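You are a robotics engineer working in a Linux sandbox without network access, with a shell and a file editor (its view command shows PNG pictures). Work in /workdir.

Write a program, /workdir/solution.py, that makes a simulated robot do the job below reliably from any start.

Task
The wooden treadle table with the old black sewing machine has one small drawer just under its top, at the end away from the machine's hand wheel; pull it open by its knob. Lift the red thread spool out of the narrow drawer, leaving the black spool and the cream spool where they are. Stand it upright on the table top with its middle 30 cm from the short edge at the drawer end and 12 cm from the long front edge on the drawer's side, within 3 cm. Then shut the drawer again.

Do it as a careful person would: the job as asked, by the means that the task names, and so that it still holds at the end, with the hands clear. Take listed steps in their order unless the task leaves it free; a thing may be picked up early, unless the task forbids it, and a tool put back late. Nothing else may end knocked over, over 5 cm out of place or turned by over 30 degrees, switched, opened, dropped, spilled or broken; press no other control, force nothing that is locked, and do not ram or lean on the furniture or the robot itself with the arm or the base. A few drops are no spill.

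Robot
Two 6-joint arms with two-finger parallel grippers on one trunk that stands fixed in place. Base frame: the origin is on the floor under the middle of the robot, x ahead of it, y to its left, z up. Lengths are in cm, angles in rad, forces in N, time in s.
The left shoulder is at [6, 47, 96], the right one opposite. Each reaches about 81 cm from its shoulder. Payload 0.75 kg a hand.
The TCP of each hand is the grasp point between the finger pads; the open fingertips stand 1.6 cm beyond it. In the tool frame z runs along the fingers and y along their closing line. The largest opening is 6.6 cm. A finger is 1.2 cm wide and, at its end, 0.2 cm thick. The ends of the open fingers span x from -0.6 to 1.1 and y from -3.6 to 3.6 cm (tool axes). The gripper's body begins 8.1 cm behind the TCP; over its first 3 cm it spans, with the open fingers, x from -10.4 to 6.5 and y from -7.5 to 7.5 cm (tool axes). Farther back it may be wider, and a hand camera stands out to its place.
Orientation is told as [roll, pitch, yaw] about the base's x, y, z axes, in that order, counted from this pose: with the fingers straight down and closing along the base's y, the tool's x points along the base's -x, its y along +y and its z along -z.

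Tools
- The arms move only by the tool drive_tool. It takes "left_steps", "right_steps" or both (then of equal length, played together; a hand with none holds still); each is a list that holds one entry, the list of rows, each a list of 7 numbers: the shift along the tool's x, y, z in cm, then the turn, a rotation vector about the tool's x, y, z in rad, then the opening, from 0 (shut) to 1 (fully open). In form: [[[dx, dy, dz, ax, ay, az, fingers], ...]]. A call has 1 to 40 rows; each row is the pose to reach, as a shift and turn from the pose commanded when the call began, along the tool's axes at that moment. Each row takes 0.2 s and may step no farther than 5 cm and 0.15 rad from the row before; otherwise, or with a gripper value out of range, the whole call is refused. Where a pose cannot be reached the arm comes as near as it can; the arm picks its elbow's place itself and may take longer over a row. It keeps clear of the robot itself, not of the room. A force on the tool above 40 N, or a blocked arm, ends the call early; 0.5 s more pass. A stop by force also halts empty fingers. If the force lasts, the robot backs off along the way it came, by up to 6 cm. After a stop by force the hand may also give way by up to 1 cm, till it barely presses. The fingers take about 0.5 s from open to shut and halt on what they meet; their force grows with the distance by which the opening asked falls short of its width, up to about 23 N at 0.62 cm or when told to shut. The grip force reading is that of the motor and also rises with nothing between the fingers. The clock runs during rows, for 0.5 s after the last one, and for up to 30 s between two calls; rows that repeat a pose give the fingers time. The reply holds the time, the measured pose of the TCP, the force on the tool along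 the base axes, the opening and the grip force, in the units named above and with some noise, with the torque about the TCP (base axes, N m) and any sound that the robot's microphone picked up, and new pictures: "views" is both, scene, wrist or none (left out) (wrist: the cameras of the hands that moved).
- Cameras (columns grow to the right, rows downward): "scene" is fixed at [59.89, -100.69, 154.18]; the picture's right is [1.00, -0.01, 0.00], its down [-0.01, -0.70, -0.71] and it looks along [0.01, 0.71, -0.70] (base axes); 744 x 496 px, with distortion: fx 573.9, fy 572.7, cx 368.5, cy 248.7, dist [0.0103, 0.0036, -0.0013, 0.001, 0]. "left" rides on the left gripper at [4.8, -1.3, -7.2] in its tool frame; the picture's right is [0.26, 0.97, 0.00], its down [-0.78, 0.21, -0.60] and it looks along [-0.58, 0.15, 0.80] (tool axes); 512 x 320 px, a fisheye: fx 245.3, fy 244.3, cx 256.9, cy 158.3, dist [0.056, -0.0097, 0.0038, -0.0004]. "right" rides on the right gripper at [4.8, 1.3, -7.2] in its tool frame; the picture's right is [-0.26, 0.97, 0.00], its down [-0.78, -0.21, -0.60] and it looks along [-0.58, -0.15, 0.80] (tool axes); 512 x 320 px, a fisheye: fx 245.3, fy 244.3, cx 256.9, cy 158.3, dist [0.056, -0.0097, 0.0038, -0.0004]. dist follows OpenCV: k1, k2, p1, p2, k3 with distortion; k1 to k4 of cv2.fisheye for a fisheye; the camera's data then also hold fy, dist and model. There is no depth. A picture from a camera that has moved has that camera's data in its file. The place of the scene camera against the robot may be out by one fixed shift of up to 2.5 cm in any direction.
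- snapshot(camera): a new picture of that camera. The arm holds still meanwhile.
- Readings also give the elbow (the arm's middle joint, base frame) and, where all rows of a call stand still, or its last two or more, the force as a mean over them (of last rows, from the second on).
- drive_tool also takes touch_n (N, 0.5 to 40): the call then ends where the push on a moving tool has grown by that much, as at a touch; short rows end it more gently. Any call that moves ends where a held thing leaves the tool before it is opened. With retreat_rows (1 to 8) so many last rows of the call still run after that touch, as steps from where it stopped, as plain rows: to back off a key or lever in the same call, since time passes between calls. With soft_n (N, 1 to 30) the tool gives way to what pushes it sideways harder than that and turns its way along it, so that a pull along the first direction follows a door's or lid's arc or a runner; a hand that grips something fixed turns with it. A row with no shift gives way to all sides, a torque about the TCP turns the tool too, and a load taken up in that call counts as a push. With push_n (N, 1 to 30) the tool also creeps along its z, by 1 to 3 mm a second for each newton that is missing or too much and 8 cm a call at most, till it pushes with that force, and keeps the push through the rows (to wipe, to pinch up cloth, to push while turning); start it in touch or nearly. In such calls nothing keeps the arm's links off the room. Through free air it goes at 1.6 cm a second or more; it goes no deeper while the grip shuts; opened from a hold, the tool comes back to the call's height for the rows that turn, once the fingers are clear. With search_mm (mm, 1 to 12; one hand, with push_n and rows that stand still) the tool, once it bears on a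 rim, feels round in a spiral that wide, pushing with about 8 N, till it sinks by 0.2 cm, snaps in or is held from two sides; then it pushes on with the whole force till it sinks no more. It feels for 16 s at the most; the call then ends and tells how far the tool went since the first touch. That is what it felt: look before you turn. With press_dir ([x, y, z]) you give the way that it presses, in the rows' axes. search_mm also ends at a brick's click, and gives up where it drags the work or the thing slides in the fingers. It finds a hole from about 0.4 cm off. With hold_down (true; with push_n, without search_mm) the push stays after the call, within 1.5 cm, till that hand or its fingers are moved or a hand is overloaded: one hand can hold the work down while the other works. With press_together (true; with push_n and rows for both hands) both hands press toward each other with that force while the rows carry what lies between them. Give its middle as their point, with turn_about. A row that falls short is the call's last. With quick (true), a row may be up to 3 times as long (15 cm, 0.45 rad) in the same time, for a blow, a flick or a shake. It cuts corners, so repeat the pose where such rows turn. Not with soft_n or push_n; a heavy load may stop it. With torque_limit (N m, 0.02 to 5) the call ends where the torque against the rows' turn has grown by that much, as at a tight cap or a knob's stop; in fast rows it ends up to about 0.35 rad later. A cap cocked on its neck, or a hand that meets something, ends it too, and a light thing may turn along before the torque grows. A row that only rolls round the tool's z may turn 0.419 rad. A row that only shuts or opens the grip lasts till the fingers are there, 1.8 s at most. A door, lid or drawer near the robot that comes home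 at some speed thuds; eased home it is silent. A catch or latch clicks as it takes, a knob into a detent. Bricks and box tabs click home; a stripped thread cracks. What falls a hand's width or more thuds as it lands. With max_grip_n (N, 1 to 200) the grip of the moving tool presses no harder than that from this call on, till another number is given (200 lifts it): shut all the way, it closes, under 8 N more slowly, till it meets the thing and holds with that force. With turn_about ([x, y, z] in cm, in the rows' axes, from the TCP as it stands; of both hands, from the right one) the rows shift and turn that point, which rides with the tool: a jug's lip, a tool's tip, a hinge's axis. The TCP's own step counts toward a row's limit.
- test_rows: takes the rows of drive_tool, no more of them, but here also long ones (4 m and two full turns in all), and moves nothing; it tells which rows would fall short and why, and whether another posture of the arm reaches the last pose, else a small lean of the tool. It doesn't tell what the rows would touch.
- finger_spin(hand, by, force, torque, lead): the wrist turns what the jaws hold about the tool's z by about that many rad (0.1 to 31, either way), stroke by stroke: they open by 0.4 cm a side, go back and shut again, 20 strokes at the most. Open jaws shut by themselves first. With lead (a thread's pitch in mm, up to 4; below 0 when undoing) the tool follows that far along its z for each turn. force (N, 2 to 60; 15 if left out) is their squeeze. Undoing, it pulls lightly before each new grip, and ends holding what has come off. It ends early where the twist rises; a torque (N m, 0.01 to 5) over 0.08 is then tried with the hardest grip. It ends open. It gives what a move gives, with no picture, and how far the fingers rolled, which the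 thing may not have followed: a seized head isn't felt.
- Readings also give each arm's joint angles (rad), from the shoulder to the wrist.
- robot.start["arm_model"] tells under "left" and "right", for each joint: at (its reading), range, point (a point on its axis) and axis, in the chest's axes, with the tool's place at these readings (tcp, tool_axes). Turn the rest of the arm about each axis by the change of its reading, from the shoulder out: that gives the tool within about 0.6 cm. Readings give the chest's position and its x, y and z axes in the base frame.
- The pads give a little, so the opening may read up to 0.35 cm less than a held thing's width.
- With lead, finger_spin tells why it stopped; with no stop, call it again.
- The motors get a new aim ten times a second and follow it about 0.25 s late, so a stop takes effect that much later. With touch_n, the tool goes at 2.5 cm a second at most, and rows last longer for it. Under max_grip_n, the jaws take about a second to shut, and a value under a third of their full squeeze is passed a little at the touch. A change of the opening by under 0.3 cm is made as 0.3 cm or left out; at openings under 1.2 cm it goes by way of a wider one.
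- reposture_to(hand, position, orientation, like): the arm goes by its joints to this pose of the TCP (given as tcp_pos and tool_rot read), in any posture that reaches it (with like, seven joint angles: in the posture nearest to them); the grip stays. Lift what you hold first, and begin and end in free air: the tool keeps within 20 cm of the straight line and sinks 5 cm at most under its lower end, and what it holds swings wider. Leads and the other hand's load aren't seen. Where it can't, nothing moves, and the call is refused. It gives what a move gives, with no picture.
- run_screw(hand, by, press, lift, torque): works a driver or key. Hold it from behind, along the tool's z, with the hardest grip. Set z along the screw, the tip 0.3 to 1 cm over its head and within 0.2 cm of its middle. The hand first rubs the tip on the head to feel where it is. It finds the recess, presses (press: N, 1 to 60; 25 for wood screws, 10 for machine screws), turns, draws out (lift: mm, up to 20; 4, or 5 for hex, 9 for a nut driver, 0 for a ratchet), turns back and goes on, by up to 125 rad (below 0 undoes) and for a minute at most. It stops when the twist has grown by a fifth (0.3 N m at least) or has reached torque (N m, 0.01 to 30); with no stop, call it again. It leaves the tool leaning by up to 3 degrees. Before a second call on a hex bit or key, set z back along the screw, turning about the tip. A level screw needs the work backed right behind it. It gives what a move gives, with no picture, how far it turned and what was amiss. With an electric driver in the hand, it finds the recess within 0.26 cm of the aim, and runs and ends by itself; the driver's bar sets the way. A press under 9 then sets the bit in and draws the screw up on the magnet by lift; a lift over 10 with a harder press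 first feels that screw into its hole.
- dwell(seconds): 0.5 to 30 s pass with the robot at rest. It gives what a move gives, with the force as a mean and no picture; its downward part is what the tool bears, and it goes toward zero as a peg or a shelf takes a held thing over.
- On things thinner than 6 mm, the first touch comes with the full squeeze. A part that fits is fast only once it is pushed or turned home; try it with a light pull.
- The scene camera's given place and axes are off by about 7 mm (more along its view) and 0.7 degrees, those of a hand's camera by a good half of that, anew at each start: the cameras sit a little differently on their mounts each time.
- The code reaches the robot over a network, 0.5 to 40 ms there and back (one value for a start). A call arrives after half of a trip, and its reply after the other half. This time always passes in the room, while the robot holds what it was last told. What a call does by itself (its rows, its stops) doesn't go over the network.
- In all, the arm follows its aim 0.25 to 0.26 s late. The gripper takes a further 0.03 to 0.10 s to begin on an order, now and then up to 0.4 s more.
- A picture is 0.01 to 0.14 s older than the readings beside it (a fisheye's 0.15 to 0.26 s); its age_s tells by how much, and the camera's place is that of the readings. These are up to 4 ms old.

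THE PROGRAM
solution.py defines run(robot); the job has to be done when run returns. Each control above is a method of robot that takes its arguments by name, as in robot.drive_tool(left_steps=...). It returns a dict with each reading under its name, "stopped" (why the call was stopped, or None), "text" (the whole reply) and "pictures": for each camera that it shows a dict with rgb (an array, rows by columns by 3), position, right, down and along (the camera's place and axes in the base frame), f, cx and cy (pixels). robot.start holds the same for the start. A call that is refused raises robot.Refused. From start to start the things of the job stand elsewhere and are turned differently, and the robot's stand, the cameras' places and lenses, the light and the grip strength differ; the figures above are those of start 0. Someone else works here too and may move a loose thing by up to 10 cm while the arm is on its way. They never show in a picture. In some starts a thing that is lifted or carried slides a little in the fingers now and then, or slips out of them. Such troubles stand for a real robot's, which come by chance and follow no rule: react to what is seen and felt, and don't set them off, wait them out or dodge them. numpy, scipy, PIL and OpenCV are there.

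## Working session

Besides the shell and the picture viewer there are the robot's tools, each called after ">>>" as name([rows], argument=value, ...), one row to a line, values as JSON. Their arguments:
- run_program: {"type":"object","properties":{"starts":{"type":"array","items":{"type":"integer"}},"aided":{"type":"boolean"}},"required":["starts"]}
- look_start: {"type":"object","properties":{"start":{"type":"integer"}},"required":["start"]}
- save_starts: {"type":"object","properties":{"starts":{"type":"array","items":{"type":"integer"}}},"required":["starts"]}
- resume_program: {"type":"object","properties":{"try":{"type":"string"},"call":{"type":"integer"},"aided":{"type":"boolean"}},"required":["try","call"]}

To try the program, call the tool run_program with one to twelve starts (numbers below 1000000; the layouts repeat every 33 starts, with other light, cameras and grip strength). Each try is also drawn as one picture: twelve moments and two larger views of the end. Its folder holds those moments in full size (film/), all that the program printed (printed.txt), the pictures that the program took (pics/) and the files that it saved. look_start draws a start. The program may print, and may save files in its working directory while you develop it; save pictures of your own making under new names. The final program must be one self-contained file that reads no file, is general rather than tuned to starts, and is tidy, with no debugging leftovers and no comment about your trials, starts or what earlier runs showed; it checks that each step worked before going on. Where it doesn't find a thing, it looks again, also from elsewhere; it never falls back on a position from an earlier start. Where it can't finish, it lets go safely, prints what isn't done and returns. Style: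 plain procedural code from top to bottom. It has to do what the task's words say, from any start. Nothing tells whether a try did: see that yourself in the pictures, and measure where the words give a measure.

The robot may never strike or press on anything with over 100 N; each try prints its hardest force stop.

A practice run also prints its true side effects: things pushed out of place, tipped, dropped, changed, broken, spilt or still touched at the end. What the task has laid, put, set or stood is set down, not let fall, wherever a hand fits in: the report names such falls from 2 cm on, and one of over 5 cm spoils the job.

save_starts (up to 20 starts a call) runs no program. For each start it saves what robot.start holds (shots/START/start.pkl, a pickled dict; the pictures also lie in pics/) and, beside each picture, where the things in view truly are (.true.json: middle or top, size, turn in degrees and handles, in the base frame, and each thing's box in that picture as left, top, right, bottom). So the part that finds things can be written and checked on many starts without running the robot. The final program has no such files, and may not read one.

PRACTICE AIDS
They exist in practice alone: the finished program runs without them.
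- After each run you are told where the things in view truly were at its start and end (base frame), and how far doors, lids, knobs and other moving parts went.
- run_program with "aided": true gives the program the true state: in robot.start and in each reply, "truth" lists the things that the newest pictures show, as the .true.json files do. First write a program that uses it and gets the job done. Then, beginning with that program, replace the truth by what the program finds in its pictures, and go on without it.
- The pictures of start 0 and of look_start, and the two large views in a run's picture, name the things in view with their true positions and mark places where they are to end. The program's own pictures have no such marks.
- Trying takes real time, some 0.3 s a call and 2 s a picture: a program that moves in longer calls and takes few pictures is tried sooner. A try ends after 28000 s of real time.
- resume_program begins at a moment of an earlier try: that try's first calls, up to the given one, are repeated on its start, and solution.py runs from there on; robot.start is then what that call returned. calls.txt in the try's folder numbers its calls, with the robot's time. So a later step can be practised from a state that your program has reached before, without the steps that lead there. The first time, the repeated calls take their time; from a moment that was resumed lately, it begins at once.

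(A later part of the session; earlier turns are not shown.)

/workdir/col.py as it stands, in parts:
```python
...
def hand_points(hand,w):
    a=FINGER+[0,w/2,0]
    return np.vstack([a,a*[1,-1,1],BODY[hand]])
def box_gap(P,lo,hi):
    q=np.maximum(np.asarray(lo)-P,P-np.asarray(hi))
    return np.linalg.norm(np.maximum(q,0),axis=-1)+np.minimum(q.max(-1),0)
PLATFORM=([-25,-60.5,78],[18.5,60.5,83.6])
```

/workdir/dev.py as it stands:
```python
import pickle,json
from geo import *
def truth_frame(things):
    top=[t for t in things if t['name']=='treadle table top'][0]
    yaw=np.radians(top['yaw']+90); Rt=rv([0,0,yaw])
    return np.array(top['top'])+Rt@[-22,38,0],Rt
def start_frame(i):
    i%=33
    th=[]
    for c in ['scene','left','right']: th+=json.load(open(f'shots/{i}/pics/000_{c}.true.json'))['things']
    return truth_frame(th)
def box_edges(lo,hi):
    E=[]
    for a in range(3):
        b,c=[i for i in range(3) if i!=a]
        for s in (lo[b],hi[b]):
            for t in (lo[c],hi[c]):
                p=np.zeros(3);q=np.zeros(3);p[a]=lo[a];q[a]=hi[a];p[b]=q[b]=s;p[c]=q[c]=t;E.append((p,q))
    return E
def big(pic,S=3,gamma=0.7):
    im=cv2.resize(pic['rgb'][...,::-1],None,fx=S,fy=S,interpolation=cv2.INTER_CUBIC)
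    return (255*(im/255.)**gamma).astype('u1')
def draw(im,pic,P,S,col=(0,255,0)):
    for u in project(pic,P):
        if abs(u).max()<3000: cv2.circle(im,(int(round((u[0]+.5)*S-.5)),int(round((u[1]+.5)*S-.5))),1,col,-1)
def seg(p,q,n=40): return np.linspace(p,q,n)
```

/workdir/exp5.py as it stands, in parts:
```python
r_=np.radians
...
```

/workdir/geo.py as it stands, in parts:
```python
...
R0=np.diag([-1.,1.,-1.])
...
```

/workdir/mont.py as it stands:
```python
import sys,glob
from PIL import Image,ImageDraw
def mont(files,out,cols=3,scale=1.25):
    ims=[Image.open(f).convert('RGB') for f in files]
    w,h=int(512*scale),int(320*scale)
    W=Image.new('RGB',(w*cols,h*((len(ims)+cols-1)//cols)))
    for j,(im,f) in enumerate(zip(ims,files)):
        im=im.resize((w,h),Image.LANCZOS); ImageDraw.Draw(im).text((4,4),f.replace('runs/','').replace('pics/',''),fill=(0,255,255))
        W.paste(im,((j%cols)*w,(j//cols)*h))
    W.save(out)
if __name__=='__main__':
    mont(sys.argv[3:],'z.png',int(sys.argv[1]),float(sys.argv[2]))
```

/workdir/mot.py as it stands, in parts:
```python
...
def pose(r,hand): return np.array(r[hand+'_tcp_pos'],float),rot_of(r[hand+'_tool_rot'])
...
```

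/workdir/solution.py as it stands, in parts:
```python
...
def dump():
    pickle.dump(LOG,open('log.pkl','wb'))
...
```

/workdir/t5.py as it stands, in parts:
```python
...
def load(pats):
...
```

View /workdir/z.png

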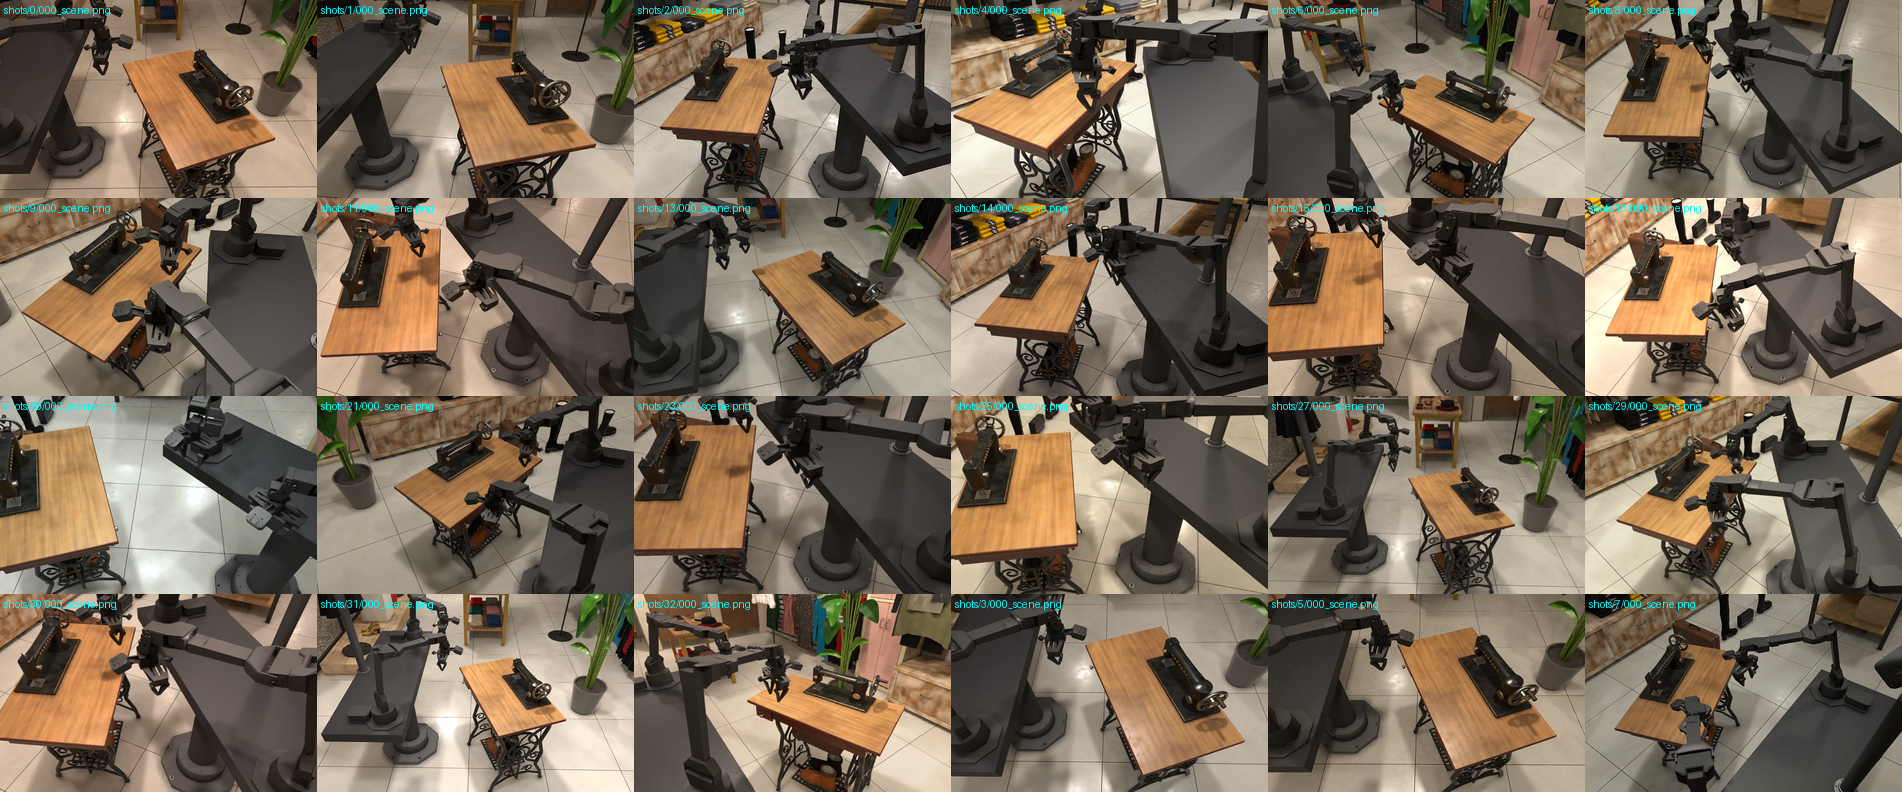

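```bash
mkdir -p /workdir/src && cd /workdir && cat > src/a_base.py <<'EOF'
"""Take the red spool out of the treadle table's drawer, stand it on the top and shut the drawer.

Lengths are in cm. The table's frame has its origin at the top's front corner at the drawer end,
u runs into the table, v along the front edge (away from the table) and w up.
A pose is a pair (position, rotation matrix).
"""
import cv2
import numpy as np
from scipy.optimize import least_squares, minimize
from scipy.spatial.transform import Rotation

HANDS = ('left', 'right')
UP = np.array([0.0, 0.0, 1.0])
DOWNWARD = np.diag([-1.0, 1.0, -1.0])

# The table, its drawer (when shut) and a spool.
TABLE_HEIGHT, TABLE_DEPTH, TABLE_LENGTH, TOP_THICKNESS = 76.0, 44.0, 76.0, 2.0
VENEER_INSET = 0.69
DRAWER_V, DRAWER_TRAVEL = -11.38, 22.5
KNOB, KNOB_RADIUS = np.array([0.0, DRAWER_V, -7.6]), 1.0
PANEL = np.array([[1.83, DRAWER_V - 5.71, -10.22], [2.94, DRAWER_V + 5.71, -2.29]])
WALL_OUTER, WALL_INNER, WALL_TOP, WALL_BOTTOM, DRAWER_FLOOR = 5.07, 4.57, -4.03, -9.82, -9.3
DRAWER_FRONT, DRAWER_BACK = 3.44, 31.0
SPOOL_RADIUS, THREAD_RADIUS, SPOOL_HEIGHT = 1.6, 1.4, 5.0
GOAL = np.array([12.0, -30.0])


# ---------------------------------------------------------------- poses and cameras

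def unit(v):
    v = np.asarray(v, float)
    return v / (np.linalg.norm(v, axis=-1, keepdims=True) + 1e-12)


def turn(vector):
    return Rotation.from_rotvec(vector).as_matrix()


def turn_of(matrix):
    return Rotation.from_matrix(matrix).as_rotvec()


def chain(a, b):
    return a[0] + a[1] @ b[0], a[1] @ b[1]


def inverse(a):
    return -a[1].T @ a[0], a[1].T


def nudge(pose, x):
    return pose[0] + x[:3], turn(x[3:6]) @ pose[1]


def carry(pose, points):
    return pose[0] + np.asarray(points, float) @ pose[1].T


def attitude(heading, pitch=0.0, roll=0.0):
    """Fingers leaning by pitch toward the heading and by roll to the left of it (degrees)."""
    heading, pitch, roll = np.radians([heading, pitch, roll])
    return turn([0, 0, heading]) @ turn([roll, 0, 0]) @ turn([0, -pitch, 0]) @ DOWNWARD


def camera_pose(pic):
    axes = np.array([pic['right'], pic['down'], pic['along']], float).T
    return np.array(pic['position'], float), Rotation.from_matrix(axes).as_matrix()


def pixels(pic, eye, points):
    """Where points show in a picture taken from the pose eye."""
    c = (np.asarray(points, float) - eye[0]) @ eye[1]
    k = pic['dist']
    if pic['model'] == 'fisheye':
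        r = np.hypot(c[..., 0], c[..., 1]) + 1e-9
        t = np.minimum(np.arctan2(r, c[..., 2]), 1.6)
        s = t * (1 + t**2 * (k[0] + t**2 * (k[1] + t**2 * (k[2] + t**2 * k[3])))) / r
        x, y = c[..., 0] * s, c[..., 1] * s
    else:
        depth = np.maximum(c[..., 2], 1e-3)
        a, b = c[..., 0] / depth, c[..., 1] / depth
        q = np.minimum(a * a + b * b, 2.0)
        s = 1 + q * (k[0] + q * (k[1] + q * k[4]))
        x = a * s + 2 * k[2] * a * b + k[3] * (q + 2 * a * a)
        y = b * s + 2 * k[3] * a * b + k[2] * (q + 2 * b * b)
    return np.stack([pic['cx'] + pic['f'] * x, pic['cy'] + pic['fy'] * y], -1)


def in_picture(pic, uv, border=3):
    height, width = pic['rgb'].shape[:2]
    return ((uv > border) & (uv < [width - 1 - border, height - 1 - border])).all(-1)


def sample(image, uv):
    grid = uv.reshape(uv.shape[0], -1, 2).astype(np.float32)
    values = cv2.remap(image, grid[..., 0], grid[..., 1], cv2.INTER_LINEAR, borderMode=cv2.BORDER_REPLICATE)
    return values.reshape(uv.shape[:-1] + image.shape[2:])


def ramp(value, low, high):
    return np.clip((value - low) / (high - low), 0, 1)


EOF
cat > d1.py <<'EOF'
exec(open('src/a_base.py').read())
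import pickle,json,time
from dev import start_frame
def find_table_top(pic):
    rgb = cv2.GaussianBlur(pic['rgb'].astype(np.float32), (0, 0), 1.0)
    tint = (rgb[..., 0] - rgb[..., 2]) / (rgb.sum(2) + 10)
    bright = ramp(rgb.max(2), 70, 110)
    neutral = np.median(tint[(bright > 0.9) & (tint < 0.17)])
    wood = ramp(tint - neutral, 0.07, 0.13)
    classes = np.dstack([wood * bright, (1 - wood) * ramp(rgb.max(2), 100, 140), 1 - bright]).astype(np.float32)
    corner = np.array([-30.0, -150.0])
    grid = np.stack(np.meshgrid(np.arange(200.0), np.arange(300.0), [TABLE_HEIGHT], indexing='ij'), -1)[:, :, 0]
    grid[..., :2] += corner
    uv = pixels(pic, camera_pose(pic), grid)
    wood, floor, dark = np.moveaxis(sample(classes, uv) * in_picture(pic, uv)[..., None].astype(np.float32), -1, 0)
    around = np.stack(np.meshgrid(np.arange(-52.0, 53), np.arange(-52.0, 53), indexing='ij'), -1)
    best = (-np.inf,)
    for heading in np.radians(np.arange(-100, 100.1, 2.0)):
        axes = turn([0, 0, heading])
        u, v = np.moveaxis(around @ axes[:2, :2], -1, 0)
        beyond = np.maximum(abs(u) - TABLE_DEPTH / 2, abs(v) - TABLE_LENGTH / 2)
        top, rim = 1 - ramp(beyond, -1, 0), ramp(beyond, -1, 0) * (beyond < 5)
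        machine = (u > 2) & (u < 16) & (v > -18) & (v < 16)
        score = cv2.filter2D(wood, -1, (top - 2 * rim - 2 * machine).astype(np.float32), borderType=cv2.BORDER_CONSTANT)
        score -= cv2.filter2D(floor, -1, (2 * top).astype(np.float32), borderType=cv2.BORDER_CONSTANT)
        i, j = np.unravel_index(np.argmax(score), score.shape)
        if score[i, j] > best[0]:
            best = score[i, j], grid[i, j] + axes @ [-TABLE_DEPTH / 2, TABLE_LENGTH / 2, 0], axes
    return best
if __name__=='__main__':
  for i in range(33):
    s=pickle.load(open(f'shots/{i}/start.pkl','rb')); t=time.time()
    sc,O,R=find_table_top(s['pictures']['scene']); O0,R0=start_frame(i)
    print(i,int(sc),((O+R@KNOB-O0-R0@KNOB)@R0).round(1)[:2],np.degrees(turn_of(R@R0.T))[2].round(1),round(time.time()-t,2),end=' | ' if i%3<2 else '\n')
EOF
python3 d1.py
```

```text
0 1859 [-1.3 -2.2] 0.0 0.66 | 1 2079 [-0.6 -0.3] 0.0 0.65 | 2 1889 [-2.1 -3.4] -1.0 0.69
3 1575 [ 1.7 -5.4] 0.0 0.73 | 4 1146 [ 0.2 -1.2] -1.0 0.73 | 5 1745 [ 0.9 -1.9] 0.0 0.7
6 2037 [-1.3 -2.2] 0.0 0.7 | 7 1735 [-0.3 -0.5] 2.0 0.68 | 8 1956 [3.8 0.2] 1.0 0.67
9 1608 [-1.6 -2.4] 1.0 0.67 | 10 1661 [ 1.6 -0. ] 0.0 0.7 | 11 1915 [ 3.3 -1.1] 1.0 0.67
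12 1694 [-0.6 -0.3] 0.0 0.68 | 13 2184 [0.  1.6] 0.0 0.7 | 14 2064 [-0.7 -1.6] -1.0 0.68
15 1909 [ 0.6 -0.1] 1.0 0.65 | 16 2149 [0.4 2.5] 0.0 0.68 | 17 2020 [0.  1.6] 0.0 0.71
18 1621 [2.5 0.6] 1.0 0.72 | 19 1775 [ 0.9 -1.9] 0.0 0.68 | 20 1960 [0.9 1.6] 1.0 0.69
21 1942 [0.7 0.1] -1.0 0.67 | 22 2124 [-0.6 -0.3] 0.0 0.66 | 23 1935 [0.7 2. ] 1.0 0.66
24 1633 [ 0.2 -1.3] -1.0 0.66 | 25 1949 [0.3 1.1] -1.0 0.68 | 26 1484 [ 0.6 -2.1] -1.0 0.66
27 2191 [ 1.8 -2.3] 0.0 0.66 | 28 2091 [-3.2 -1.5] 0.0 0.7 | 29 1341 [-1.4  4.2] 1.0 0.7
30 1813 [-0.2 -0.6] 1.0 0.68 | 31 1962 [3.8 0.2] 0.0 0.67 | 32 1712 [-1.3 -2.2] 0.0 0.7
```

```bash
cd /workdir && cat > d2.py <<'EOF'
exec(open('src/a_base.py').read())
exec(open('col.py').read())
import sys
def world_gap(P,d,others):
    vc=DRAWER_V
    g=box_gap(P,[0.15,-76,-1.9],[44,0,0])
    g=np.minimum(g,box_gap(P,[2-d,vc+WALL_INNER,-12],[31,vc+WALL_INNER+3,WALL_TOP]))
    g=np.minimum(g,box_gap(P,[2-d,vc-WALL_INNER-3,-12],[31,vc-WALL_INNER,WALL_TOP]))
    g=np.minimum(g,box_gap(P,PANEL[0]-[d,0,0],PANEL[1]-[d,0,0]))
    g=np.minimum(g,box_gap(P,[2-d,vc-5,-12],[DRAWER_FRONT-d,vc+5,WALL_TOP]))
    g=np.minimum(g,P[...,2]-DRAWER_FLOOR)
    for o in others:
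        a=np.hypot(P[...,0]-o[0],P[...,1]-o[1])-1.6; b=P[...,2]+4.3
        g=np.minimum(g,np.hypot(np.maximum(a,0),np.maximum(b,0))+np.minimum(np.maximum(a,b),0))
    return g
def best(s,others,past,deep,w=3.6,hand='left',roll=0):
    # tip goes 'past' beyond the axis along the heading, and 'deep' under the spool's top
    HP=hand_points(hand,w).astype('f4'); res=[]
    for h in range(-90,91,10):
        for p in range(0,86,5):
            R=attitude(h,p,roll); f=np.array([np.cos(np.radians(h)),np.sin(np.radians(h)),0])
            for dd in deep:
                tip=np.array([s[0],s[1],-4.3-dd])+past*f
                P=(tip-R@[0.3,0,1.6]+HP@R.T).astype('f4')
                res.append((round(float(world_gap(P,22.5,others).min()),2),h,p,dd))
    return max(res)
for v in (0,1.5,2.9):
    for u in (-2,0,1,2,3,4,5,6):
        print(v,u,[best((u,DRAWER_V+v),[],past,(0.7,1.2,1.8)) for past in (0.3,-0.3,-0.8)])
EOF
time python3 d2.py
```

```text
0 -2 [(1.52, 0, 30, 0.7), (1.69, 0, 20, 0.7), (1.75, 0, 15, 0.7)]
0 0 [(0.73, 0, 50, 0.7), (1.04, 0, 45, 0.7), (1.26, 0, 40, 0.7)]
0 1 [(0.15, 0, 55, 1.2), (0.62, 0, 55, 0.7), (0.82, 0, 50, 0.7)]
0 2 [(-0.07, 0, 65, 0.7), (0.15, 0, 55, 1.2), (0.23, 0, 55, 0.7)]
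0 3 [(-0.08, 0, 65, 1.8), (-0.08, 0, 70, 0.7), (-0.07, 0, 65, 0.7)]
0 4 [(-0.43, 0, 75, 0.7), (-0.13, 0, 65, 1.8), (-0.08, 0, 65, 1.8)]
0 5 [(-0.75, 0, 70, 1.8), (-0.57, 0, 75, 0.7), (-0.41, 0, 70, 1.2)]
0 6 [(-0.8, 90, 0, 1.2), (-0.75, 0, 70, 1.8), (-0.72, 0, 75, 0.7)]
1.5 -2 [(0.7, 20, 40, 0.7), (1.07, 30, 40, 0.7), (1.26, 30, 35, 0.7)]
1.5 0 [(0.2, 10, 50, 0.7), (0.38, 10, 45, 0.7), (0.54, 10, 40, 0.7)]
1.5 1 [(-0.1, 10, 60, 0.7), (0.11, 10, 55, 0.7), (0.33, 10, 50, 0.7)]
1.5 2 [(-0.36, 0, 60, 0.7), (-0.17, 10, 60, 0.7), (0.03, 10, 60, 0.7)]
1.5 3 [(-0.39, 10, 70, 1.2), (-0.29, 10, 70, 1.2), (-0.2, 10, 70, 0.7)]
1.5 4 [(-0.65, 10, 75, 0.7), (-0.43, 10, 75, 0.7), (-0.27, 10, 70, 1.2)]
1.5 5 [(-0.8, 90, 0, 1.2), (-0.75, 10, 70, 1.8), (-0.6, 10, 75, 0.7)]
1.5 6 [(-0.8, 90, 0, 1.2), (-0.8, 90, 0, 1.2), (-0.8, 90, 0, 1.2)]
2.9 -2 [(-0.27, 50, 45, 0.7), (0.1, 50, 45, 0.7), (0.3, 50, 45, 0.7)]
2.9 0 [(-0.45, 20, 50, 0.7), (-0.3, 20, 50, 0.7), (-0.15, 20, 45, 0.7)]
2.9 1 [(-0.53, 20, 60, 0.7), (-0.34, 20, 55, 0.7), (-0.18, 20, 50, 0.7)]
2.9 2 [(-0.72, 20, 70, 0.7), (-0.46, 20, 65, 0.7), (-0.36, 20, 70, 0.7)]
2.9 3 [(-0.73, 20, 75, 0.7), (-0.53, 20, 75, 0.7), (-0.39, 20, 70, 0.7)]
2.9 4 [(-0.8, 90, 0, 1.2), (-0.75, 20, 70, 1.8), (-0.6, 20, 75, 0.7)]
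2.9 5 [(-0.8, 90, 0, 1.2), (-0.8, 90, 0, 1.2), (-0.8, 90, 0, 1.2)]
2.9 6 [(-0.8, 90, 0, 1.2), (-0.8, 90, 0, 1.2), (-0.8, 90, 0, 1.2)]
real	0m38.120s
user	0m37.660s
sys	0m0.127s
```

```bash
cd /workdir && cat > d3.py <<'EOF'
exec(open('src/a_base.py').read())
exec(open('col.py').read())
import pickle
s=pickle.load(open('shots/0/start.pkl','rb'))
for h in HANDS:
    m=s['arm_model'][h]
    print({k:v for k,v in m.items() if k!='joints'} if 'joints' in m else m.keys())
    for j in m.get('joints',[]): print(j)
HP=hand_points('right',2)
nocam=HP[~((HP[:,0]>3.6))]
for x,z,a in ((23.8,68.4,(0,0,0)),(23.8,73,(0,0,0)),(26.2,68.4,(0,20,0)),(29.6,68.4,(0,30,0)),(23.4,68.4,(20,20,30)),(25,73,(90,0,0)),(20.4,64,(0,0,0))):
    R=attitude(*a); print(x,z,a,[box_gap([x,-7,z]+P@R.T,*PLATFORM).min().round(1) for P in (HP,nocam)])
print([k for k in s]); print([k for k in s['pictures']['left']])
EOF
python3 d3.py; cat runs/005_start4/printed.txt | tail -20
```

```text
dict_keys(['at', 'range', 'point', 'axis', 'slides', 'tcp', 'tool_axes'])
dict_keys(['at', 'range', 'point', 'axis', 'slides', 'tcp', 'tool_axes'])
23.8 68.4 (0, 0, 0) [np.float64(0.3), np.float64(2.5)]
23.8 73 (0, 0, 0) [np.float64(-1.2), np.float64(2.5)]
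26.2 68.4 (0, 20, 0) [np.float64(-0.4), np.float64(-0.4)]
29.6 68.4 (0, 30, 0) [np.float64(-0.3), np.float64(-0.3)]
23.4 68.4 (20, 20, 30) [np.float64(-1.1), np.float64(-1.1)]
25 73 (90, 0, 0) [np.float64(-1.1), np.float64(-1.1)]
20.4 64 (0, 0, 0) [np.float64(-0.9), np.float64(-0.9)]
['stopped', 'text', 't', 'left_tcp_pos', 'left_tool_rot', 'left_ft_force', 'left_wrist_torque', 'left_gripper_width', 'left_grasp_force', 'left_joint angles', 'left_elbow', 'right_tcp_pos', 'right_tool_rot', 'right_ft_force', 'right_wrist_torque', 'right_gripper_width', 'right_grasp_force', 'right_joint angles', 'right_elbow', 'chest position', 'chest axes', 'pictures', 'arm_model']
['position', 'right', 'down', 'along', 'f', 'cx', 'cy', 'fy', 'dist', 'model', 'age_s', 'rgb']
## pull left t 17.1 cmd [28.98 12.21 67.94] err [ 1.11 -0.75  0.44] rot [-1.1 -1.4 -0.1] F [12.2, -10.5, 0.0] w 1.85 31.9 stop None
## pull left t 19.5 cmd [25.18 13.98 67.94] err [ 1.48 -0.92  0.45] rot [-1.8 -1.2  0.3] F [21.4, -23.6, -6.6] w 1.85 31.8 stop None
## relax left t 20.2 cmd [26.66 13.06 68.39] err [ 0.02 -0.01  0.01] rot [-0.4 -0.3  0.2] F [-4.1, 6.7, 0.4] w 1.85 32.0 stop None
## open left t 21.2 cmd [26.66 13.06 68.39] err [0.08 0.11 0.03] rot [ 0.  -0.3 -0.1] F [-5.0, 6.9, 2.2] w 4.66 0.2 stop None
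## up left t 22.5 cmd [27.57 12.64 77.39] err [-0.39  0.49 -1.18] rot [ 1.5  0.5 -0. ] F [-1.1, 0.7, -10.1] w 4.66 0.1 stop None
## in left t 23.7 cmd [34.49  9.58 82.  ] err [-0.54  0.66 -1.5 ] rot [ 2.   1.2 -0.2] F [0.1, -1.0, -9.4] w 6.54 0.1 stop None
   drawer 22.5
   spool [ 5.8 -8.5 -6.8] 47.0 0 [3.2, 3.2, 5.0]
   spool [ -7.4 -13.8  -6.8] -135.0 0 [3.2, 3.2, 5.0]
   spool [  4.6 -13.8  -6.8] -135.0 0 [3.2, 3.2, 5.0]
## in left t 24.6 cmd [39.02  7.46 79.  ] err [-0.32  0.03  0.6 ] rot [-0.  -0.6 -0. ] F [-10.6, 10.8, 3.2] w 6.54 0.1 stop None
   drawer 22.5
   spool [ 5.8 -8.5 -6.8] 47.0 0 [3.2, 3.2, 5.0]
   spool [ -7.4 -13.8  -6.8] -135.0 0 [3.2, 3.2, 5.0]
   spool [  4.6 -13.8  -6.8] -135.0 0 [3.2, 3.2, 5.0]
## in left t 26.0 cmd [39.93  7.04 88.  ] err [-0.37  0.19 -0.66] rot [ 0.8  0.5 -0.1] F [-6.3, 4.8, -3.9] w 6.54 0.0 stop None
   drawer 22.5
   spool [ 5.8 -8.5 -6.8] 47.0 0 [3.2, 3.2, 5.0]
   spool [ -7.4 -13.8  -6.8] -135.0 0 [3.2, 3.2, 5.0]
   spool [  4.6 -13.8  -6.8] -135.0 0 [3.2, 3.2, 5.0]
```

```bash
cd /workdir && python3 -c "
import pickle
s=pickle.load(open('shots/0/start.pkl','rb'))
for k,v in s['arm_model']['right'].items(): print(k,v)
print(s['arm_model']['left']['axis'], s['arm_model']['left']['range'])
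import numpy as np
for i in range(33):
    s=pickle.load(open(f'shots/{i}/start.pkl','rb')); print(i,np.round(s['left_tcp_pos']).astype(int),np.round(s['right_tcp_pos']).astype(int),s['chest position'][2],end=' | ' if i%3<2 else '\n')
"; cat runs/005_start4/printed.txt | head -12
```

```text
at [0.51382, 0.20281, 0.0, 1.49802, -0.0007, 1.45264, 0.51173]
range [[-3.05433, 3.05433], [-1.81514, 1.22173], [0.0, 0.0], [0.03491, 3.10669], [-3.05433, 3.05433], [-1.8326, 2.19911], [-3.05433, 3.05433]]
point [[6.0, -47.0, -4.81], [6.0, -47.0, 0.0], [6.0, -47.0, 0.0], [16.34, -41.16, 28.19], [33.61, -31.41, 25.59], [42.25, -26.54, 24.3], [42.14, -26.61, 13.82]]
axis [[0.0, 0.0, 1.0], [-0.4916, 0.8708, 0.0], [0.0, 0.0, 0.0], [-0.4916, 0.8708, 0.0], [0.8635, 0.4874, -0.1296], [-0.4916, 0.8708, -0.0006], [-0.01, -0.0064, -0.9999]]
slides [False, False, False, False, False, False, False]
tcp [42.05, -26.67, 4.32]
tool_axes [[-1.0, -0.0014, 0.0092], [-0.0015, 1.0, -0.0063], [-0.0092, -0.0064, -0.9999]]
[[0.0, 0.0, -1.0], [0.8151, 0.5793, 0.0], [0.0, 0.0, 0.0], [0.8151, 0.5793, 0.0], [-0.5786, 0.8142, 0.0473], [0.8151, 0.5793, -0.0008], [0.0081, -0.01, 0.9999]] [[-3.05433, 3.05433], [-1.81514, 1.22173], [0.0, 0.0], [0.03491, 3.10669], [-3.05433, 3.05433], [-1.8326, 2.19911], [-3.05433, 3.05433]]
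0 [35  6 98] [ 42 -27 100] 96.01 | 1 [ 34  10 103] [ 41 -22 101] 96.01 | 2 [44 27 99] [29 -5 91] 96.02
3 [34 11 98] [ 37 -19  99] 95.99 | 4 [37 20 99] [ 37 -19 100] 95.99 | 5 [ 35   7 102] [ 43 -26 101] 96.0
6 [ 33  14 103] [ 38 -17  95] 95.98 | 7 [39 16 94] [ 38 -17  98] 96.0 | 8 [ 33  14 102] [ 38 -17  97] 96.01
9 [ 32  16 103] [ 33 -14 103] 95.99 | 10 [ 34   8 104] [ 38 -23  99] 96.0 | 11 [ 35   7 100] [ 43 -30  96] 96.0
12 [39 15 94] [ 37 -20 101] 96.0 | 13 [41  8 94] [ 32 -15 102] 95.98 | 14 [ 33  14 102] [ 33 -12 103] 96.02
15 [ 33  12 102] [ 40 -25  96] 95.99 | 16 [40 12 97] [ 37 -19 103] 96.0 | 17 [39 15 94] [ 33 -13 100] 96.01
18 [47 36 99] [28 -6 96] 96.0 | 19 [33 12 98] [ 47 -28  94] 95.99 | 20 [29 -5 91] [ 27 -37  96] 96.0
21 [38 26 95] [ 34 -10 101] 95.99 | 22 [40 12 97] [ 41 -23  95] 96.0 | 23 [ 32  15 102] [ 37 -19 101] 96.02
24 [41 27 98] [ 34 -11 102] 96.01 | 25 [ 37  20 103] [ 34 -10 104] 96.01 | 26 [ 40  23 102] [ 33 -12 103] 96.0
27 [ 34   9 103] [ 37 -19 101] 95.99 | 28 [39 15 97] [ 36 -21  98] 96.0 | 29 [47 30 98] [ 41 -10  94] 96.01
30 [34 11 99] [ 38 -17  99] 96.0 | 31 [ 33  14 104] [ 37 -20 102] 96.0 | 32 [34 10 97] [ 41 -26  99] 95.99
0.5668205687712453 left 40 10 5
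## park right t 2.3 cmd [ 32. -40. 106.] err [ 0.29  0.28 -0.3 ] rot [ 0.2  0.4 -0. ] F [10.9, 4.0, 4.3] w 6.6 0.1 stop None
## look0 left t 4.0 cmd [38.85  4.73 98.  ] err [0.15 0.58 0.48] rot [0.4 0.  0.4] F [-10.7, 14.1, -2.7] w 6.6 0.1 stop None
## look12 left t 6.0 cmd [39.85  6.19 77.56] err [ 0.43 -0.25  0.9 ] rot [-0.9 -0.3  0.7] F [1.2, -2.1, 4.3] w 6.6 0.0 stop None
## look4 left t 7.2 cmd [44.74  4.5  71.45] err [ 0.07 -0.09  0.46] rot [ 0.1 -0.4  0.1] F [-6.7, 8.6, 8.7] w 6.6 0.0 stop None
## at left t 8.8 cmd [47.11  3.75 67.94] err [-0.03 -0.11  0.55] rot [-0.  -0.4  0.2] F [-8.8, 11.0, 9.4] w 4.3 0.0 stop None
## shut left t 9.8 cmd [47.11  3.75 67.94] err [-0.16 -0.4   0.42] rot [-0.1 -0.4 -0.4] F [-5.5, 1.8, 7.5] w 1.87 32.0 stop None
## pull left t 12.0 cmd [43.49  5.45 67.94] err [ 0.46 -0.73  0.42] rot [-0.7 -0.7 -0.5] F [12.4, -15.4, -0.1] w 1.87 32.5 stop None
## pull left t 17.1 cmd [28.98 12.21 67.94] err [ 1.11 -0.75  0.44] rot [-1.1 -1.4 -0.1] F [12.2, -10.5, 0.0] w 1.85 31.9 stop None
## pull left t 19.5 cmd [25.18 13.98 67.94] err [ 1.48 -0.92  0.45] rot [-1.8 -1.2  0.3] F [21.4, -23.6, -6.6] w 1.85 31.8 stop None
## relax left t 20.2 cmd [26.66 13.06 68.39] err [ 0.02 -0.01  0.01] rot [-0.4 -0.3  0.2] F [-4.1, 6.7, 0.4] w 1.85 32.0 stop None
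## open left t 21.2 cmd [26.66 13.06 68.39] err [0.08 0.11 0.03] rot [ 0.  -0.3 -0.1] F [-5.0, 6.9, 2.2] w 4.66 0.2 stop None
```

```bash
cd /workdir && cat > d4.py <<'EOF'
exec(open('src/a_base.py').read())
import pickle,glob
def fk(m,q):
    p,R=np.zeros(3),np.eye(3); A=[];P=[]
    for j in (0,1,3,4,5,6):
        pt,ax=np.array(m['point'][j]),np.array(m['axis'][j]); A.append(R@ax);P.append(p+R@pt)
        r=turn(unit(ax)*(q[len(A)-1]-m['at'][j])); p,R=chain((p,R),(pt-r@pt,r))
    t=chain((p,R),(np.array(m['tcp']),Rotation.from_matrix(np.array(m['tool_axes']).T).as_matrix()))
    A=np.array(A); return (t[0]+[0,0,96],t[1]),np.c_[np.cross(A,t[0]-np.array(P)),A].T
def ik(m,pose,q):
    for _ in range(20):
        t,J=fk(m,q); e=np.r_[pose[0]-t[0],turn_of(pose[1]@t[1].T)]; q=q+np.linalg.solve(J,e)
    return q
np.set_printoptions(linewidth=200,suppress=True)
for st in (4,11,0,20):
    s=pickle.load(open(f'shots/{st}/start.pkl','rb')); prev={h:np.delete(s[h+'_joint angles'],2) for h in HANDS}; print('start',st)
    for tag,h,p,R,r in pickle.load(open(f'runs/005_start{st}/log.pkl','rb')):
        m=s['arm_model'][h]; q=np.delete(r[h+'_joint angles'],2)
        mp=(np.array(r[h+'_tcp_pos']),Rotation.from_euler('xyz',r[h+'_tool_rot']).as_matrix()@DOWNWARD)
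        qm=ik(m,mp,q); qc=ik(m,(p,R),q)
        if tag not in('pull','shut','relax','open'): print(f'{tag:7}',h[0],' '.join(f'{int(1000*a):5d}({b:+.2f})' for a,b in zip(qc-qm,q-prev[h])),' fkerr',(fk(m,q)[0][0]-mp[0]).round(2))
        prev[h]=q
EOF
python3 d4.py
```

```text
start 4
park    r    -3(-0.46)   -15(-0.50)     4(+0.39)    -4(+0.01)     5(+0.11)    -3(-0.46)  fkerr [0.01 0.01 0.02]
look0   l     7(+0.15)    11(+0.26)    -2(-0.34)     4(+0.08)   -14(-0.16)     0(-0.28)  fkerr [ 0.02 -0.02 -0.  ]
look12  l     3(+0.16)    12(+0.19)    11(+0.58)   -23(-1.36)    -5(-0.81)    16(+1.26)  fkerr [-0.03  0.05 -0.09]
look4   l    -2(-0.07)     7(+0.24)     1(-0.23)    -9(-0.05)    -9(-0.04)    11(-0.02)  fkerr [ 0.01 -0.    0.01]
at      l    -4(-0.03)    11(+0.13)    -5(-0.15)    -2(+0.02)    -8(-0.02)     0(-0.04)  fkerr [-0.   -0.01  0.04]
up      l    -5(-0.01)   -27(-0.21)    -4(+0.00)     8(+0.14)     3(+0.21)   -12(-0.17)  fkerr [-0.05  0.01  0.01]
in      l    -2(-0.17)   -25(-0.07)    -9(-0.04)     7(+0.25)    -5(-0.21)    -3(-0.34)  fkerr [ 0.02 -0.02  0.04]
in      l    -7(-0.08)    21(+0.19)   -17(-0.34)    11(+0.18)     4(+0.26)   -13(-0.23)  fkerr [ 0.06  0.07 -0.03]
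in      l    -3(-0.04)    -4(+0.01)   -13(-0.32)     3(+0.04)     2(+0.50)    -2(-0.02)  fkerr [0.06 0.01 0.02]
start 11
park    r    -3(-0.17)    -9(-0.50)     3(+0.27)    -1(+0.00)     8(+0.22)    -6(-0.16)  fkerr [-0.02 -0.04 -0.05]
look0   l     0(+0.01)     9(+0.22)    -4(-0.33)     4(+0.06)   -10(-0.14)    -5(-0.40)  fkerr [-0.05 -0.    0.01]
look12  l     1(+0.07)    13(+0.00)    10(+0.87)   -14(-1.17)   -10(-1.10)    11(+1.07)  fkerr [-0.01 -0.01  0.01]
look4   l    -2(-0.04)    13(+0.26)    -5(-0.28)    -9(+0.10)    -7(-0.01)    14(-0.15)  fkerr [-0.03  0.02 -0.01]
at      l    -2(-0.02)    10(+0.17)    -1(-0.22)   -12(+0.12)    -4(+0.01)    16(-0.15)  fkerr [-0.06  0.01 -0.05]
up      l    -1(-0.01)   -24(-0.18)    -5(+0.00)     9(+0.04)     3(+0.21)    -6(-0.06)  fkerr [-0.01 -0.   -0.03]
in      l    -3(-0.08)   -25(-0.02)    -7(-0.11)     3(-0.03)   -12(-0.04)   -10(-0.03)  fkerr [-0.03 -0.02 -0.03]
in      l    -1(-0.09)    17(+0.20)   -14(-0.39)     2(+0.19)     6(+0.28)     0(-0.24)  fkerr [-0.04 -0.01 -0.05]
in      l    -1(-0.04)    14(+0.05)   -12(-0.42)     4(+0.07)     7(+0.53)     0(-0.03)  fkerr [-0.01 -0.03 -0.01]
start 0
park    l     8(-0.70)   -15(-0.80)     6(+0.77)    -9(+0.01)     0(+0.02)    12(-0.70)  fkerr [ 0.   -0.03  0.04]
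look0   r     1(+0.38)     7(+0.28)    -6(-0.34)     8(+0.05)    -9(-0.19)    -2(+0.04)  fkerr [-0.01 -0.    0.02]
look12  r     0(+0.15)     4(+0.21)    17(+0.44)   -12(-0.91)   -20(-0.83)    12(+0.89)  fkerr [-0.    0.04  0.01]
look4   r    -1(-0.05)    10(+0.24)    -8(-0.23)     7(+0.00)   -12(-0.03)    -2(-0.04)  fkerr [-0.03  0.   -0.02]
at      r     0(-0.02)     7(+0.15)     0(-0.19)    -9(+0.08)    -8(+0.01)    12(-0.10)  fkerr [ 0.01 -0.02  0.  ]
up      r     8(-0.02)   -44(-0.18)    19(+0.00)    14(+0.00)   -10(+0.21)     0(-0.04)  fkerr [ 0.01  0.01 -0.01]
in      r     7(-0.06)   -39(-0.06)    11(-0.03)    -1(-0.18)   -17(-0.14)    12(+0.11)  fkerr [0.01 0.01 0.  ]
in      r     5(-0.11)     4(+0.18)     5(-0.33)    13(+0.24)    -4(+0.23)     0(-0.30)  fkerr [-0.    0.04  0.01]
in      r     2(-0.05)   -14(+0.01)    34(-0.35)    12(+0.10)   -17(+0.50)    -4(-0.06)  fkerr [ 0.02 -0.   -0.01]
start 20
park    l    13(-0.91)    -9(-1.15)   -13(+1.19)   -17(+0.02)     9(-0.04)    11(-0.91)  fkerr [0.   0.02 0.03]
look0   r    -3(-0.44)     9(+0.36)   -12(-0.42)     0(+0.09)    -6(-0.16)     4(-0.03)  fkerr [-0.03  0.04 -0.02]
look12  r     7(+0.39)    15(+0.50)    -1(+0.28)   -10(-1.53)    14(-0.46)     8(+1.65)  fkerr [-0.    0.07  0.01]
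look4   r    -4(-0.11)    12(+0.23)   -11(-0.15)    -9(-0.21)     0(-0.04)     4(+0.12)  fkerr [0.03 0.   0.05]
at      r    -5(-0.06)     6(+0.13)    -5(-0.12)   -17(-0.06)    -2(-0.02)    15(+0.01)  fkerr [0.   0.03 0.02]
up      r    -3(-0.03)   -19(-0.32)     7(+0.05)    -4(+0.43)    -2(+0.12)     8(-0.52)  fkerr [-0.03 -0.02 -0.01]
in      r    -7(-0.42)   -19(-0.18)   -10(-0.04)    -1(+0.58)   -15(-0.28)     5(-0.87)  fkerr [ 0.01 -0.    0.02]
in      r    -6(-0.15)    13(+0.18)   -14(-0.25)     0(+0.47)     2(+0.16)    -4(-0.58)  fkerr [-0.03 -0.04 -0.02]
in      r    -2(-0.06)   -30(-0.06)   -11(-0.24)     0(+0.05)     4(+0.51)     1(-0.07)  fkerr [-0.03  0.02  0.  ]
```

```bash
cd /workdir && cat > src/b_arm.py <<'EOF'
# ---------------------------------------------------------------- the arms

JOINTS = (0, 1, 3, 4, 5, 6)
FULL_OPENING = 6.6
# How far each joint trails its command when it falls (first row) and rises, in rad.
USUAL_LAG = np.array([[-0.003, -0.022, -0.009, -0.009, -0.009, -0.009],
                      [0.003, 0.011, 0.010, 0.008, 0.005, 0.009]])


class Unfinished(Exception):
    """A step of the job that could not be done."""


def new_arm(robot, name):
    arm = {'name': name, 'model': robot.start['arm_model'][name], 'lag': USUAL_LAG.copy(),
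           'chest': (np.array(robot.start['chest position']), np.array(robot.start['chest axes']).T),
           'opening': FULL_OPENING, 'offset': np.zeros(6)}
    take_readings(arm, robot.start)
    arm['command'] = arm['read']
    return arm


def take_readings(arm, reply):
    name = arm['name']
    axes = Rotation.from_euler('xyz', reply[name + '_tool_rot']).as_matrix() @ DOWNWARD
    arm['read'] = np.array(reply[name + '_tcp_pos'], float), axes
    arm['joints'] = np.array(reply[name + '_joint angles'])[list(JOINTS)]
    arm['width'] = reply[name + '_gripper_width']
    arm['force'] = np.array(reply[name + '_ft_force'], float)


def forward(arm, joints):
    """The tool's pose and its Jacobian at these joint angles."""
    model, link, axes, points = arm['model'], arm['chest'], [], []
    for j, angle in zip(JOINTS, joints):
        point, axis = np.array(model['point'][j]), unit(model['axis'][j])
        axes.append(link[1] @ axis)
        points.append(carry(link, point))
        spin = turn(axis * (angle - model['at'][j]))
        link = chain(link, (point - spin @ point, spin))
    tool = chain(link, (np.array(model['tcp']), np.array(model['tool_axes']).T))
    return tool, np.hstack([np.cross(axes, tool[0] - np.array(points)), axes]).T


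def difference(a, b):
    return np.r_[a[0] - b[0], turn_of(a[1] @ b[1].T)]


def solve_joints(arm, pose, joints):
    scale = np.array([1, 1, 1, 20, 20, 20.0])
    for _ in range(4):
        tool, jacobian = forward(arm, joints)
        a = jacobian * scale[:, None]
        step = np.linalg.solve(a.T @ a + 0.2 * np.eye(6), a.T @ (difference(pose, tool) * scale))
        joints = joints + np.clip(step, -0.5, 0.5)
    return joints, jacobian


def between(a, b, step=3.0, swing=0.09):
    """Poses along the straight way from a to b, without a."""
    way = difference(b, a)
    count = int(max(1, np.ceil(np.linalg.norm(way[:3]) / step), np.ceil(np.linalg.norm(way[3:]) / swing)))
    return [nudge(a, way * (i + 1) / count) for i in range(count)]


def send(robot, arm, commands, **options):
    rows = []
    for command in commands:
        shift, axes = chain(inverse(arm['command']), command)
        rows.append([*shift.tolist(), *turn_of(axes).tolist(), arm['opening'] / FULL_OPENING])
    reply = robot.drive_tool(**{arm['name'] + '_steps': [rows]}, **options)
    take_readings(arm, reply)
    arm['command'] = arm['read'] if reply['stopped'] else commands[-1]
    if reply['stopped']:
        arm['offset'] = np.zeros(6)
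    return reply


def follow(robot, arm, poses, free=True, **options):
    """Lead the tool's reading through these poses, commanding each joint ahead by its lag.

    Returns why the move was stopped, or None. Moves in free air update the lags.
    """
    joints, _ = solve_joints(arm, arm['read'], arm['joints'])
    travel, offset, commands = np.zeros(6), arm['offset'], []
    for pose in poses:
        after, jacobian = solve_joints(arm, pose, joints)
        change, joints = after - joints, after
        travel = np.where(change * travel > 0, travel + change, change)
        offset = np.where(abs(travel) > 0.001, np.where(travel > 0, arm['lag'][1], arm['lag'][0]), offset)
        last = commands[-1] if commands else arm['command']
        commands += between(last, nudge(pose, jacobian @ offset), 4.8, 0.14)
    arm['offset'] = offset
    commands.append(commands[-1])
    for first in range(0, len(commands), 40):
        stopped = send(robot, arm, commands[first:first + 40], **options)['stopped']
        if stopped:
            return stopped
    short = joints - solve_joints(arm, arm['read'], arm['joints'])[0]
    if free and abs(short).max() < 0.04:
        for j in np.flatnonzero(abs(travel) > 0.001):
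            side = int(travel[j] > 0)
            arm['lag'][side, j] = np.clip(arm['lag'][side, j] + 0.8 * short[j],
                                          USUAL_LAG[side, j] - 0.025, USUAL_LAG[side, j] + 0.025)
    return None


EOF
cat > src/z_dev.py <<'EOF'


import pickle as _pk
class _Rec:
    def __init__(s, robot): s._r=robot; s.start=robot.start; s.Refused=robot.Refused; s.log=[('start',{},robot.start)]
    def __getattr__(s,n):
        def f(*a,**k):
            r=getattr(s._r,n)(*a,**k); s.log.append((n,k,r)); _S['last']=r; _S['n']=len(s.log)-1
            if r.get('truth'): _S['truth']=r['truth']
            return r
        return f
_S={'n':0,'notes':[],'data':[]}
def note(*a): _S['notes'].append(f"[{_S['n']}] "+' '.join(str(np.round(x,2).tolist()) if isinstance(x,(np.ndarray,float,np.floating)) else str(x) for x in a))
def keep(**k): _S['data'].append(dict(k,n=_S['n']))
_run=run
def run(robot):
    rec=_Rec(robot); _S['truth']=robot.start.get('truth')
    try: _run(rec)
    except BaseException:
        import traceback; note(traceback.format_exc()); raise
    finally:
        _pk.dump((rec.log,_S['data']),open('log.pkl','wb')); open('notes.txt','w').write('\n'.join(_S['notes'])+'\n')
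EOF
cat > e1.py <<'EOF'
def run(robot):
    arm=new_arm(robot,'right'); rng=np.random.default_rng(1)
    P=(np.array([38,-8,92.]),attitude(20,35,0))
    follow(robot,arm,between(arm['read'],P)); note(difference(arm['read'],P)*[1,1,1,57,57,57],arm['lag']*1000)
    for i in range(24):
        s=[3,1,0.4][i%3]
        P=nudge(P,np.r_[unit(rng.normal(size=3))*s,0,0,0]); follow(robot,arm,between(arm['read'],P,1.0)); e=difference(arm['read'],P)*[1,1,1,57,57,57]
        if i%6==0:
            a=arm['read']; take_readings(arm,robot.dwell(seconds=1)); note('   creep',difference(arm['read'],a)*[1,1,1,57,57,57])
        note(s,e)
    note(arm['lag']*1000)
EOF
cat src/a_base.py src/b_arm.py e1.py src/z_dev.py > solution.py
```

```text
(no output)
```

>>> run_program(starts=[0])

```text
start 0: the program ran to its end; ended at 35 s after 29 calls; force stops 0; side effects: none; picture: runs/008_start0/film.png
truly, at the start (base frame, cm): treadle table drawer middle [59.1, 5.8, 68.4], slid to 0.0 (shut 0.0, open 22.5); treadle table top top [75.5, -16.5, 76.0], turned -70.0 degrees
truly, at the end (base frame, cm): treadle table drawer middle [59.1, 5.8, 68.4], slid to 0.0 (shut 0.0, open 22.5); treadle table top top [75.5, -16.5, 76.0], turned -70.0 degrees
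truly, parts that move: treadle table drawer slides from 0 (shut) to 225 (open) mm: 0 at the start, 0 to 0 on the way, 0 at the end
```

```bash
cd /workdir && cat runs/008_start0/notes.txt
```

```text
[1] [0.01, 0.11, -0.06, -0.3, -0.54, 0.24] [[-3.0, -22.0, -9.0, 5.22, -9.26, -9.0], [-0.66, 7.79, 10.66, 8.0, 5.0, 0.37]]
[3]    creep [0.02, 0.03, 0.02, 0.0, 0.0, 0.0]
[3] 3 [0.05, -0.06, 0.17, -0.13, -0.06, 0.13]
[4] 1 [0.1, 0.09, 0.18, 0.01, -0.31, -0.35]
[5] 0.4 [0.1, 0.08, 0.13, 0.14, -0.38, -0.0]
[6] 3 [-0.18, -0.13, -0.61, -0.79, 0.25, 0.23]
[7] 1 [-0.05, -0.02, -0.18, -0.16, 0.18, -0.07]
[8] 0.4 [-0.02, 0.06, -0.02, 0.36, 0.24, 0.01]
[10]    creep [-0.02, -0.01, 0.0, 0.0, 0.0, 0.0]
[10] 3 [-0.01, -0.11, -0.06, -0.08, 0.21, 0.11]
[11] 1 [-0.07, 0.11, 0.02, -0.07, -0.09, -0.18]
[12] 0.4 [-0.01, 0.18, -0.05, -0.12, 0.07, 0.16]
[13] 3 [0.13, 0.03, 0.05, 0.32, -0.2, 0.05]
[14] 1 [-0.19, -0.17, -0.12, -0.3, -0.12, 0.39]
[15] 0.4 [0.03, 0.01, -0.09, -0.09, -0.04, -0.07]
[17]    creep [0.0, -0.02, 0.01, 0.0, 0.0, 0.0]
[17] 3 [0.04, -0.06, 0.31, 0.36, -0.3, -0.41]
[18] 1 [0.03, 0.0, 0.13, 0.19, -0.12, 0.09]
[19] 0.4 [0.06, 0.06, 0.08, 0.11, -0.03, -0.05]
[20] 3 [0.04, -0.04, 0.1, -0.04, 0.1, -0.0]
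[21] 1 [-0.1, -0.04, 0.04, 0.05, 0.13, 0.06]
[22] 0.4 [0.06, 0.0, -0.05, 0.1, 0.27, 0.01]
[24]    creep [-0.01, -0.04, 0.0, 0.0, 0.0, 0.0]
[24] 3 [-0.1, -0.05, -0.18, -0.09, 0.26, -0.0]
[25] 1 [0.02, 0.06, 0.09, 0.25, -0.4, 0.06]
[26] 0.4 [-0.04, -0.02, 0.03, 0.27, 0.21, -0.46]
[27] 3 [0.03, 0.12, 0.11, 0.37, -0.06, -0.17]
[28] 1 [-0.12, 0.03, -0.03, -0.3, -0.12, 0.34]
[29] 0.4 [0.02, -0.1, -0.12, -0.17, -0.07, -0.13]
[29] [[-6.16, -23.59, -10.97, 14.04, -6.24, -9.6], [-2.24, 8.79, 4.28, 14.37, 2.41, -11.94]]
```

```bash
cd /workdir && python3 mont.py 3 1.25 $(ls runs/005_start11/pics/01[678]_left.png runs/005_start3/pics/01[678]_right.png runs/005_start0/pics/01[678]_right.png)
```

```text
(no output)
```

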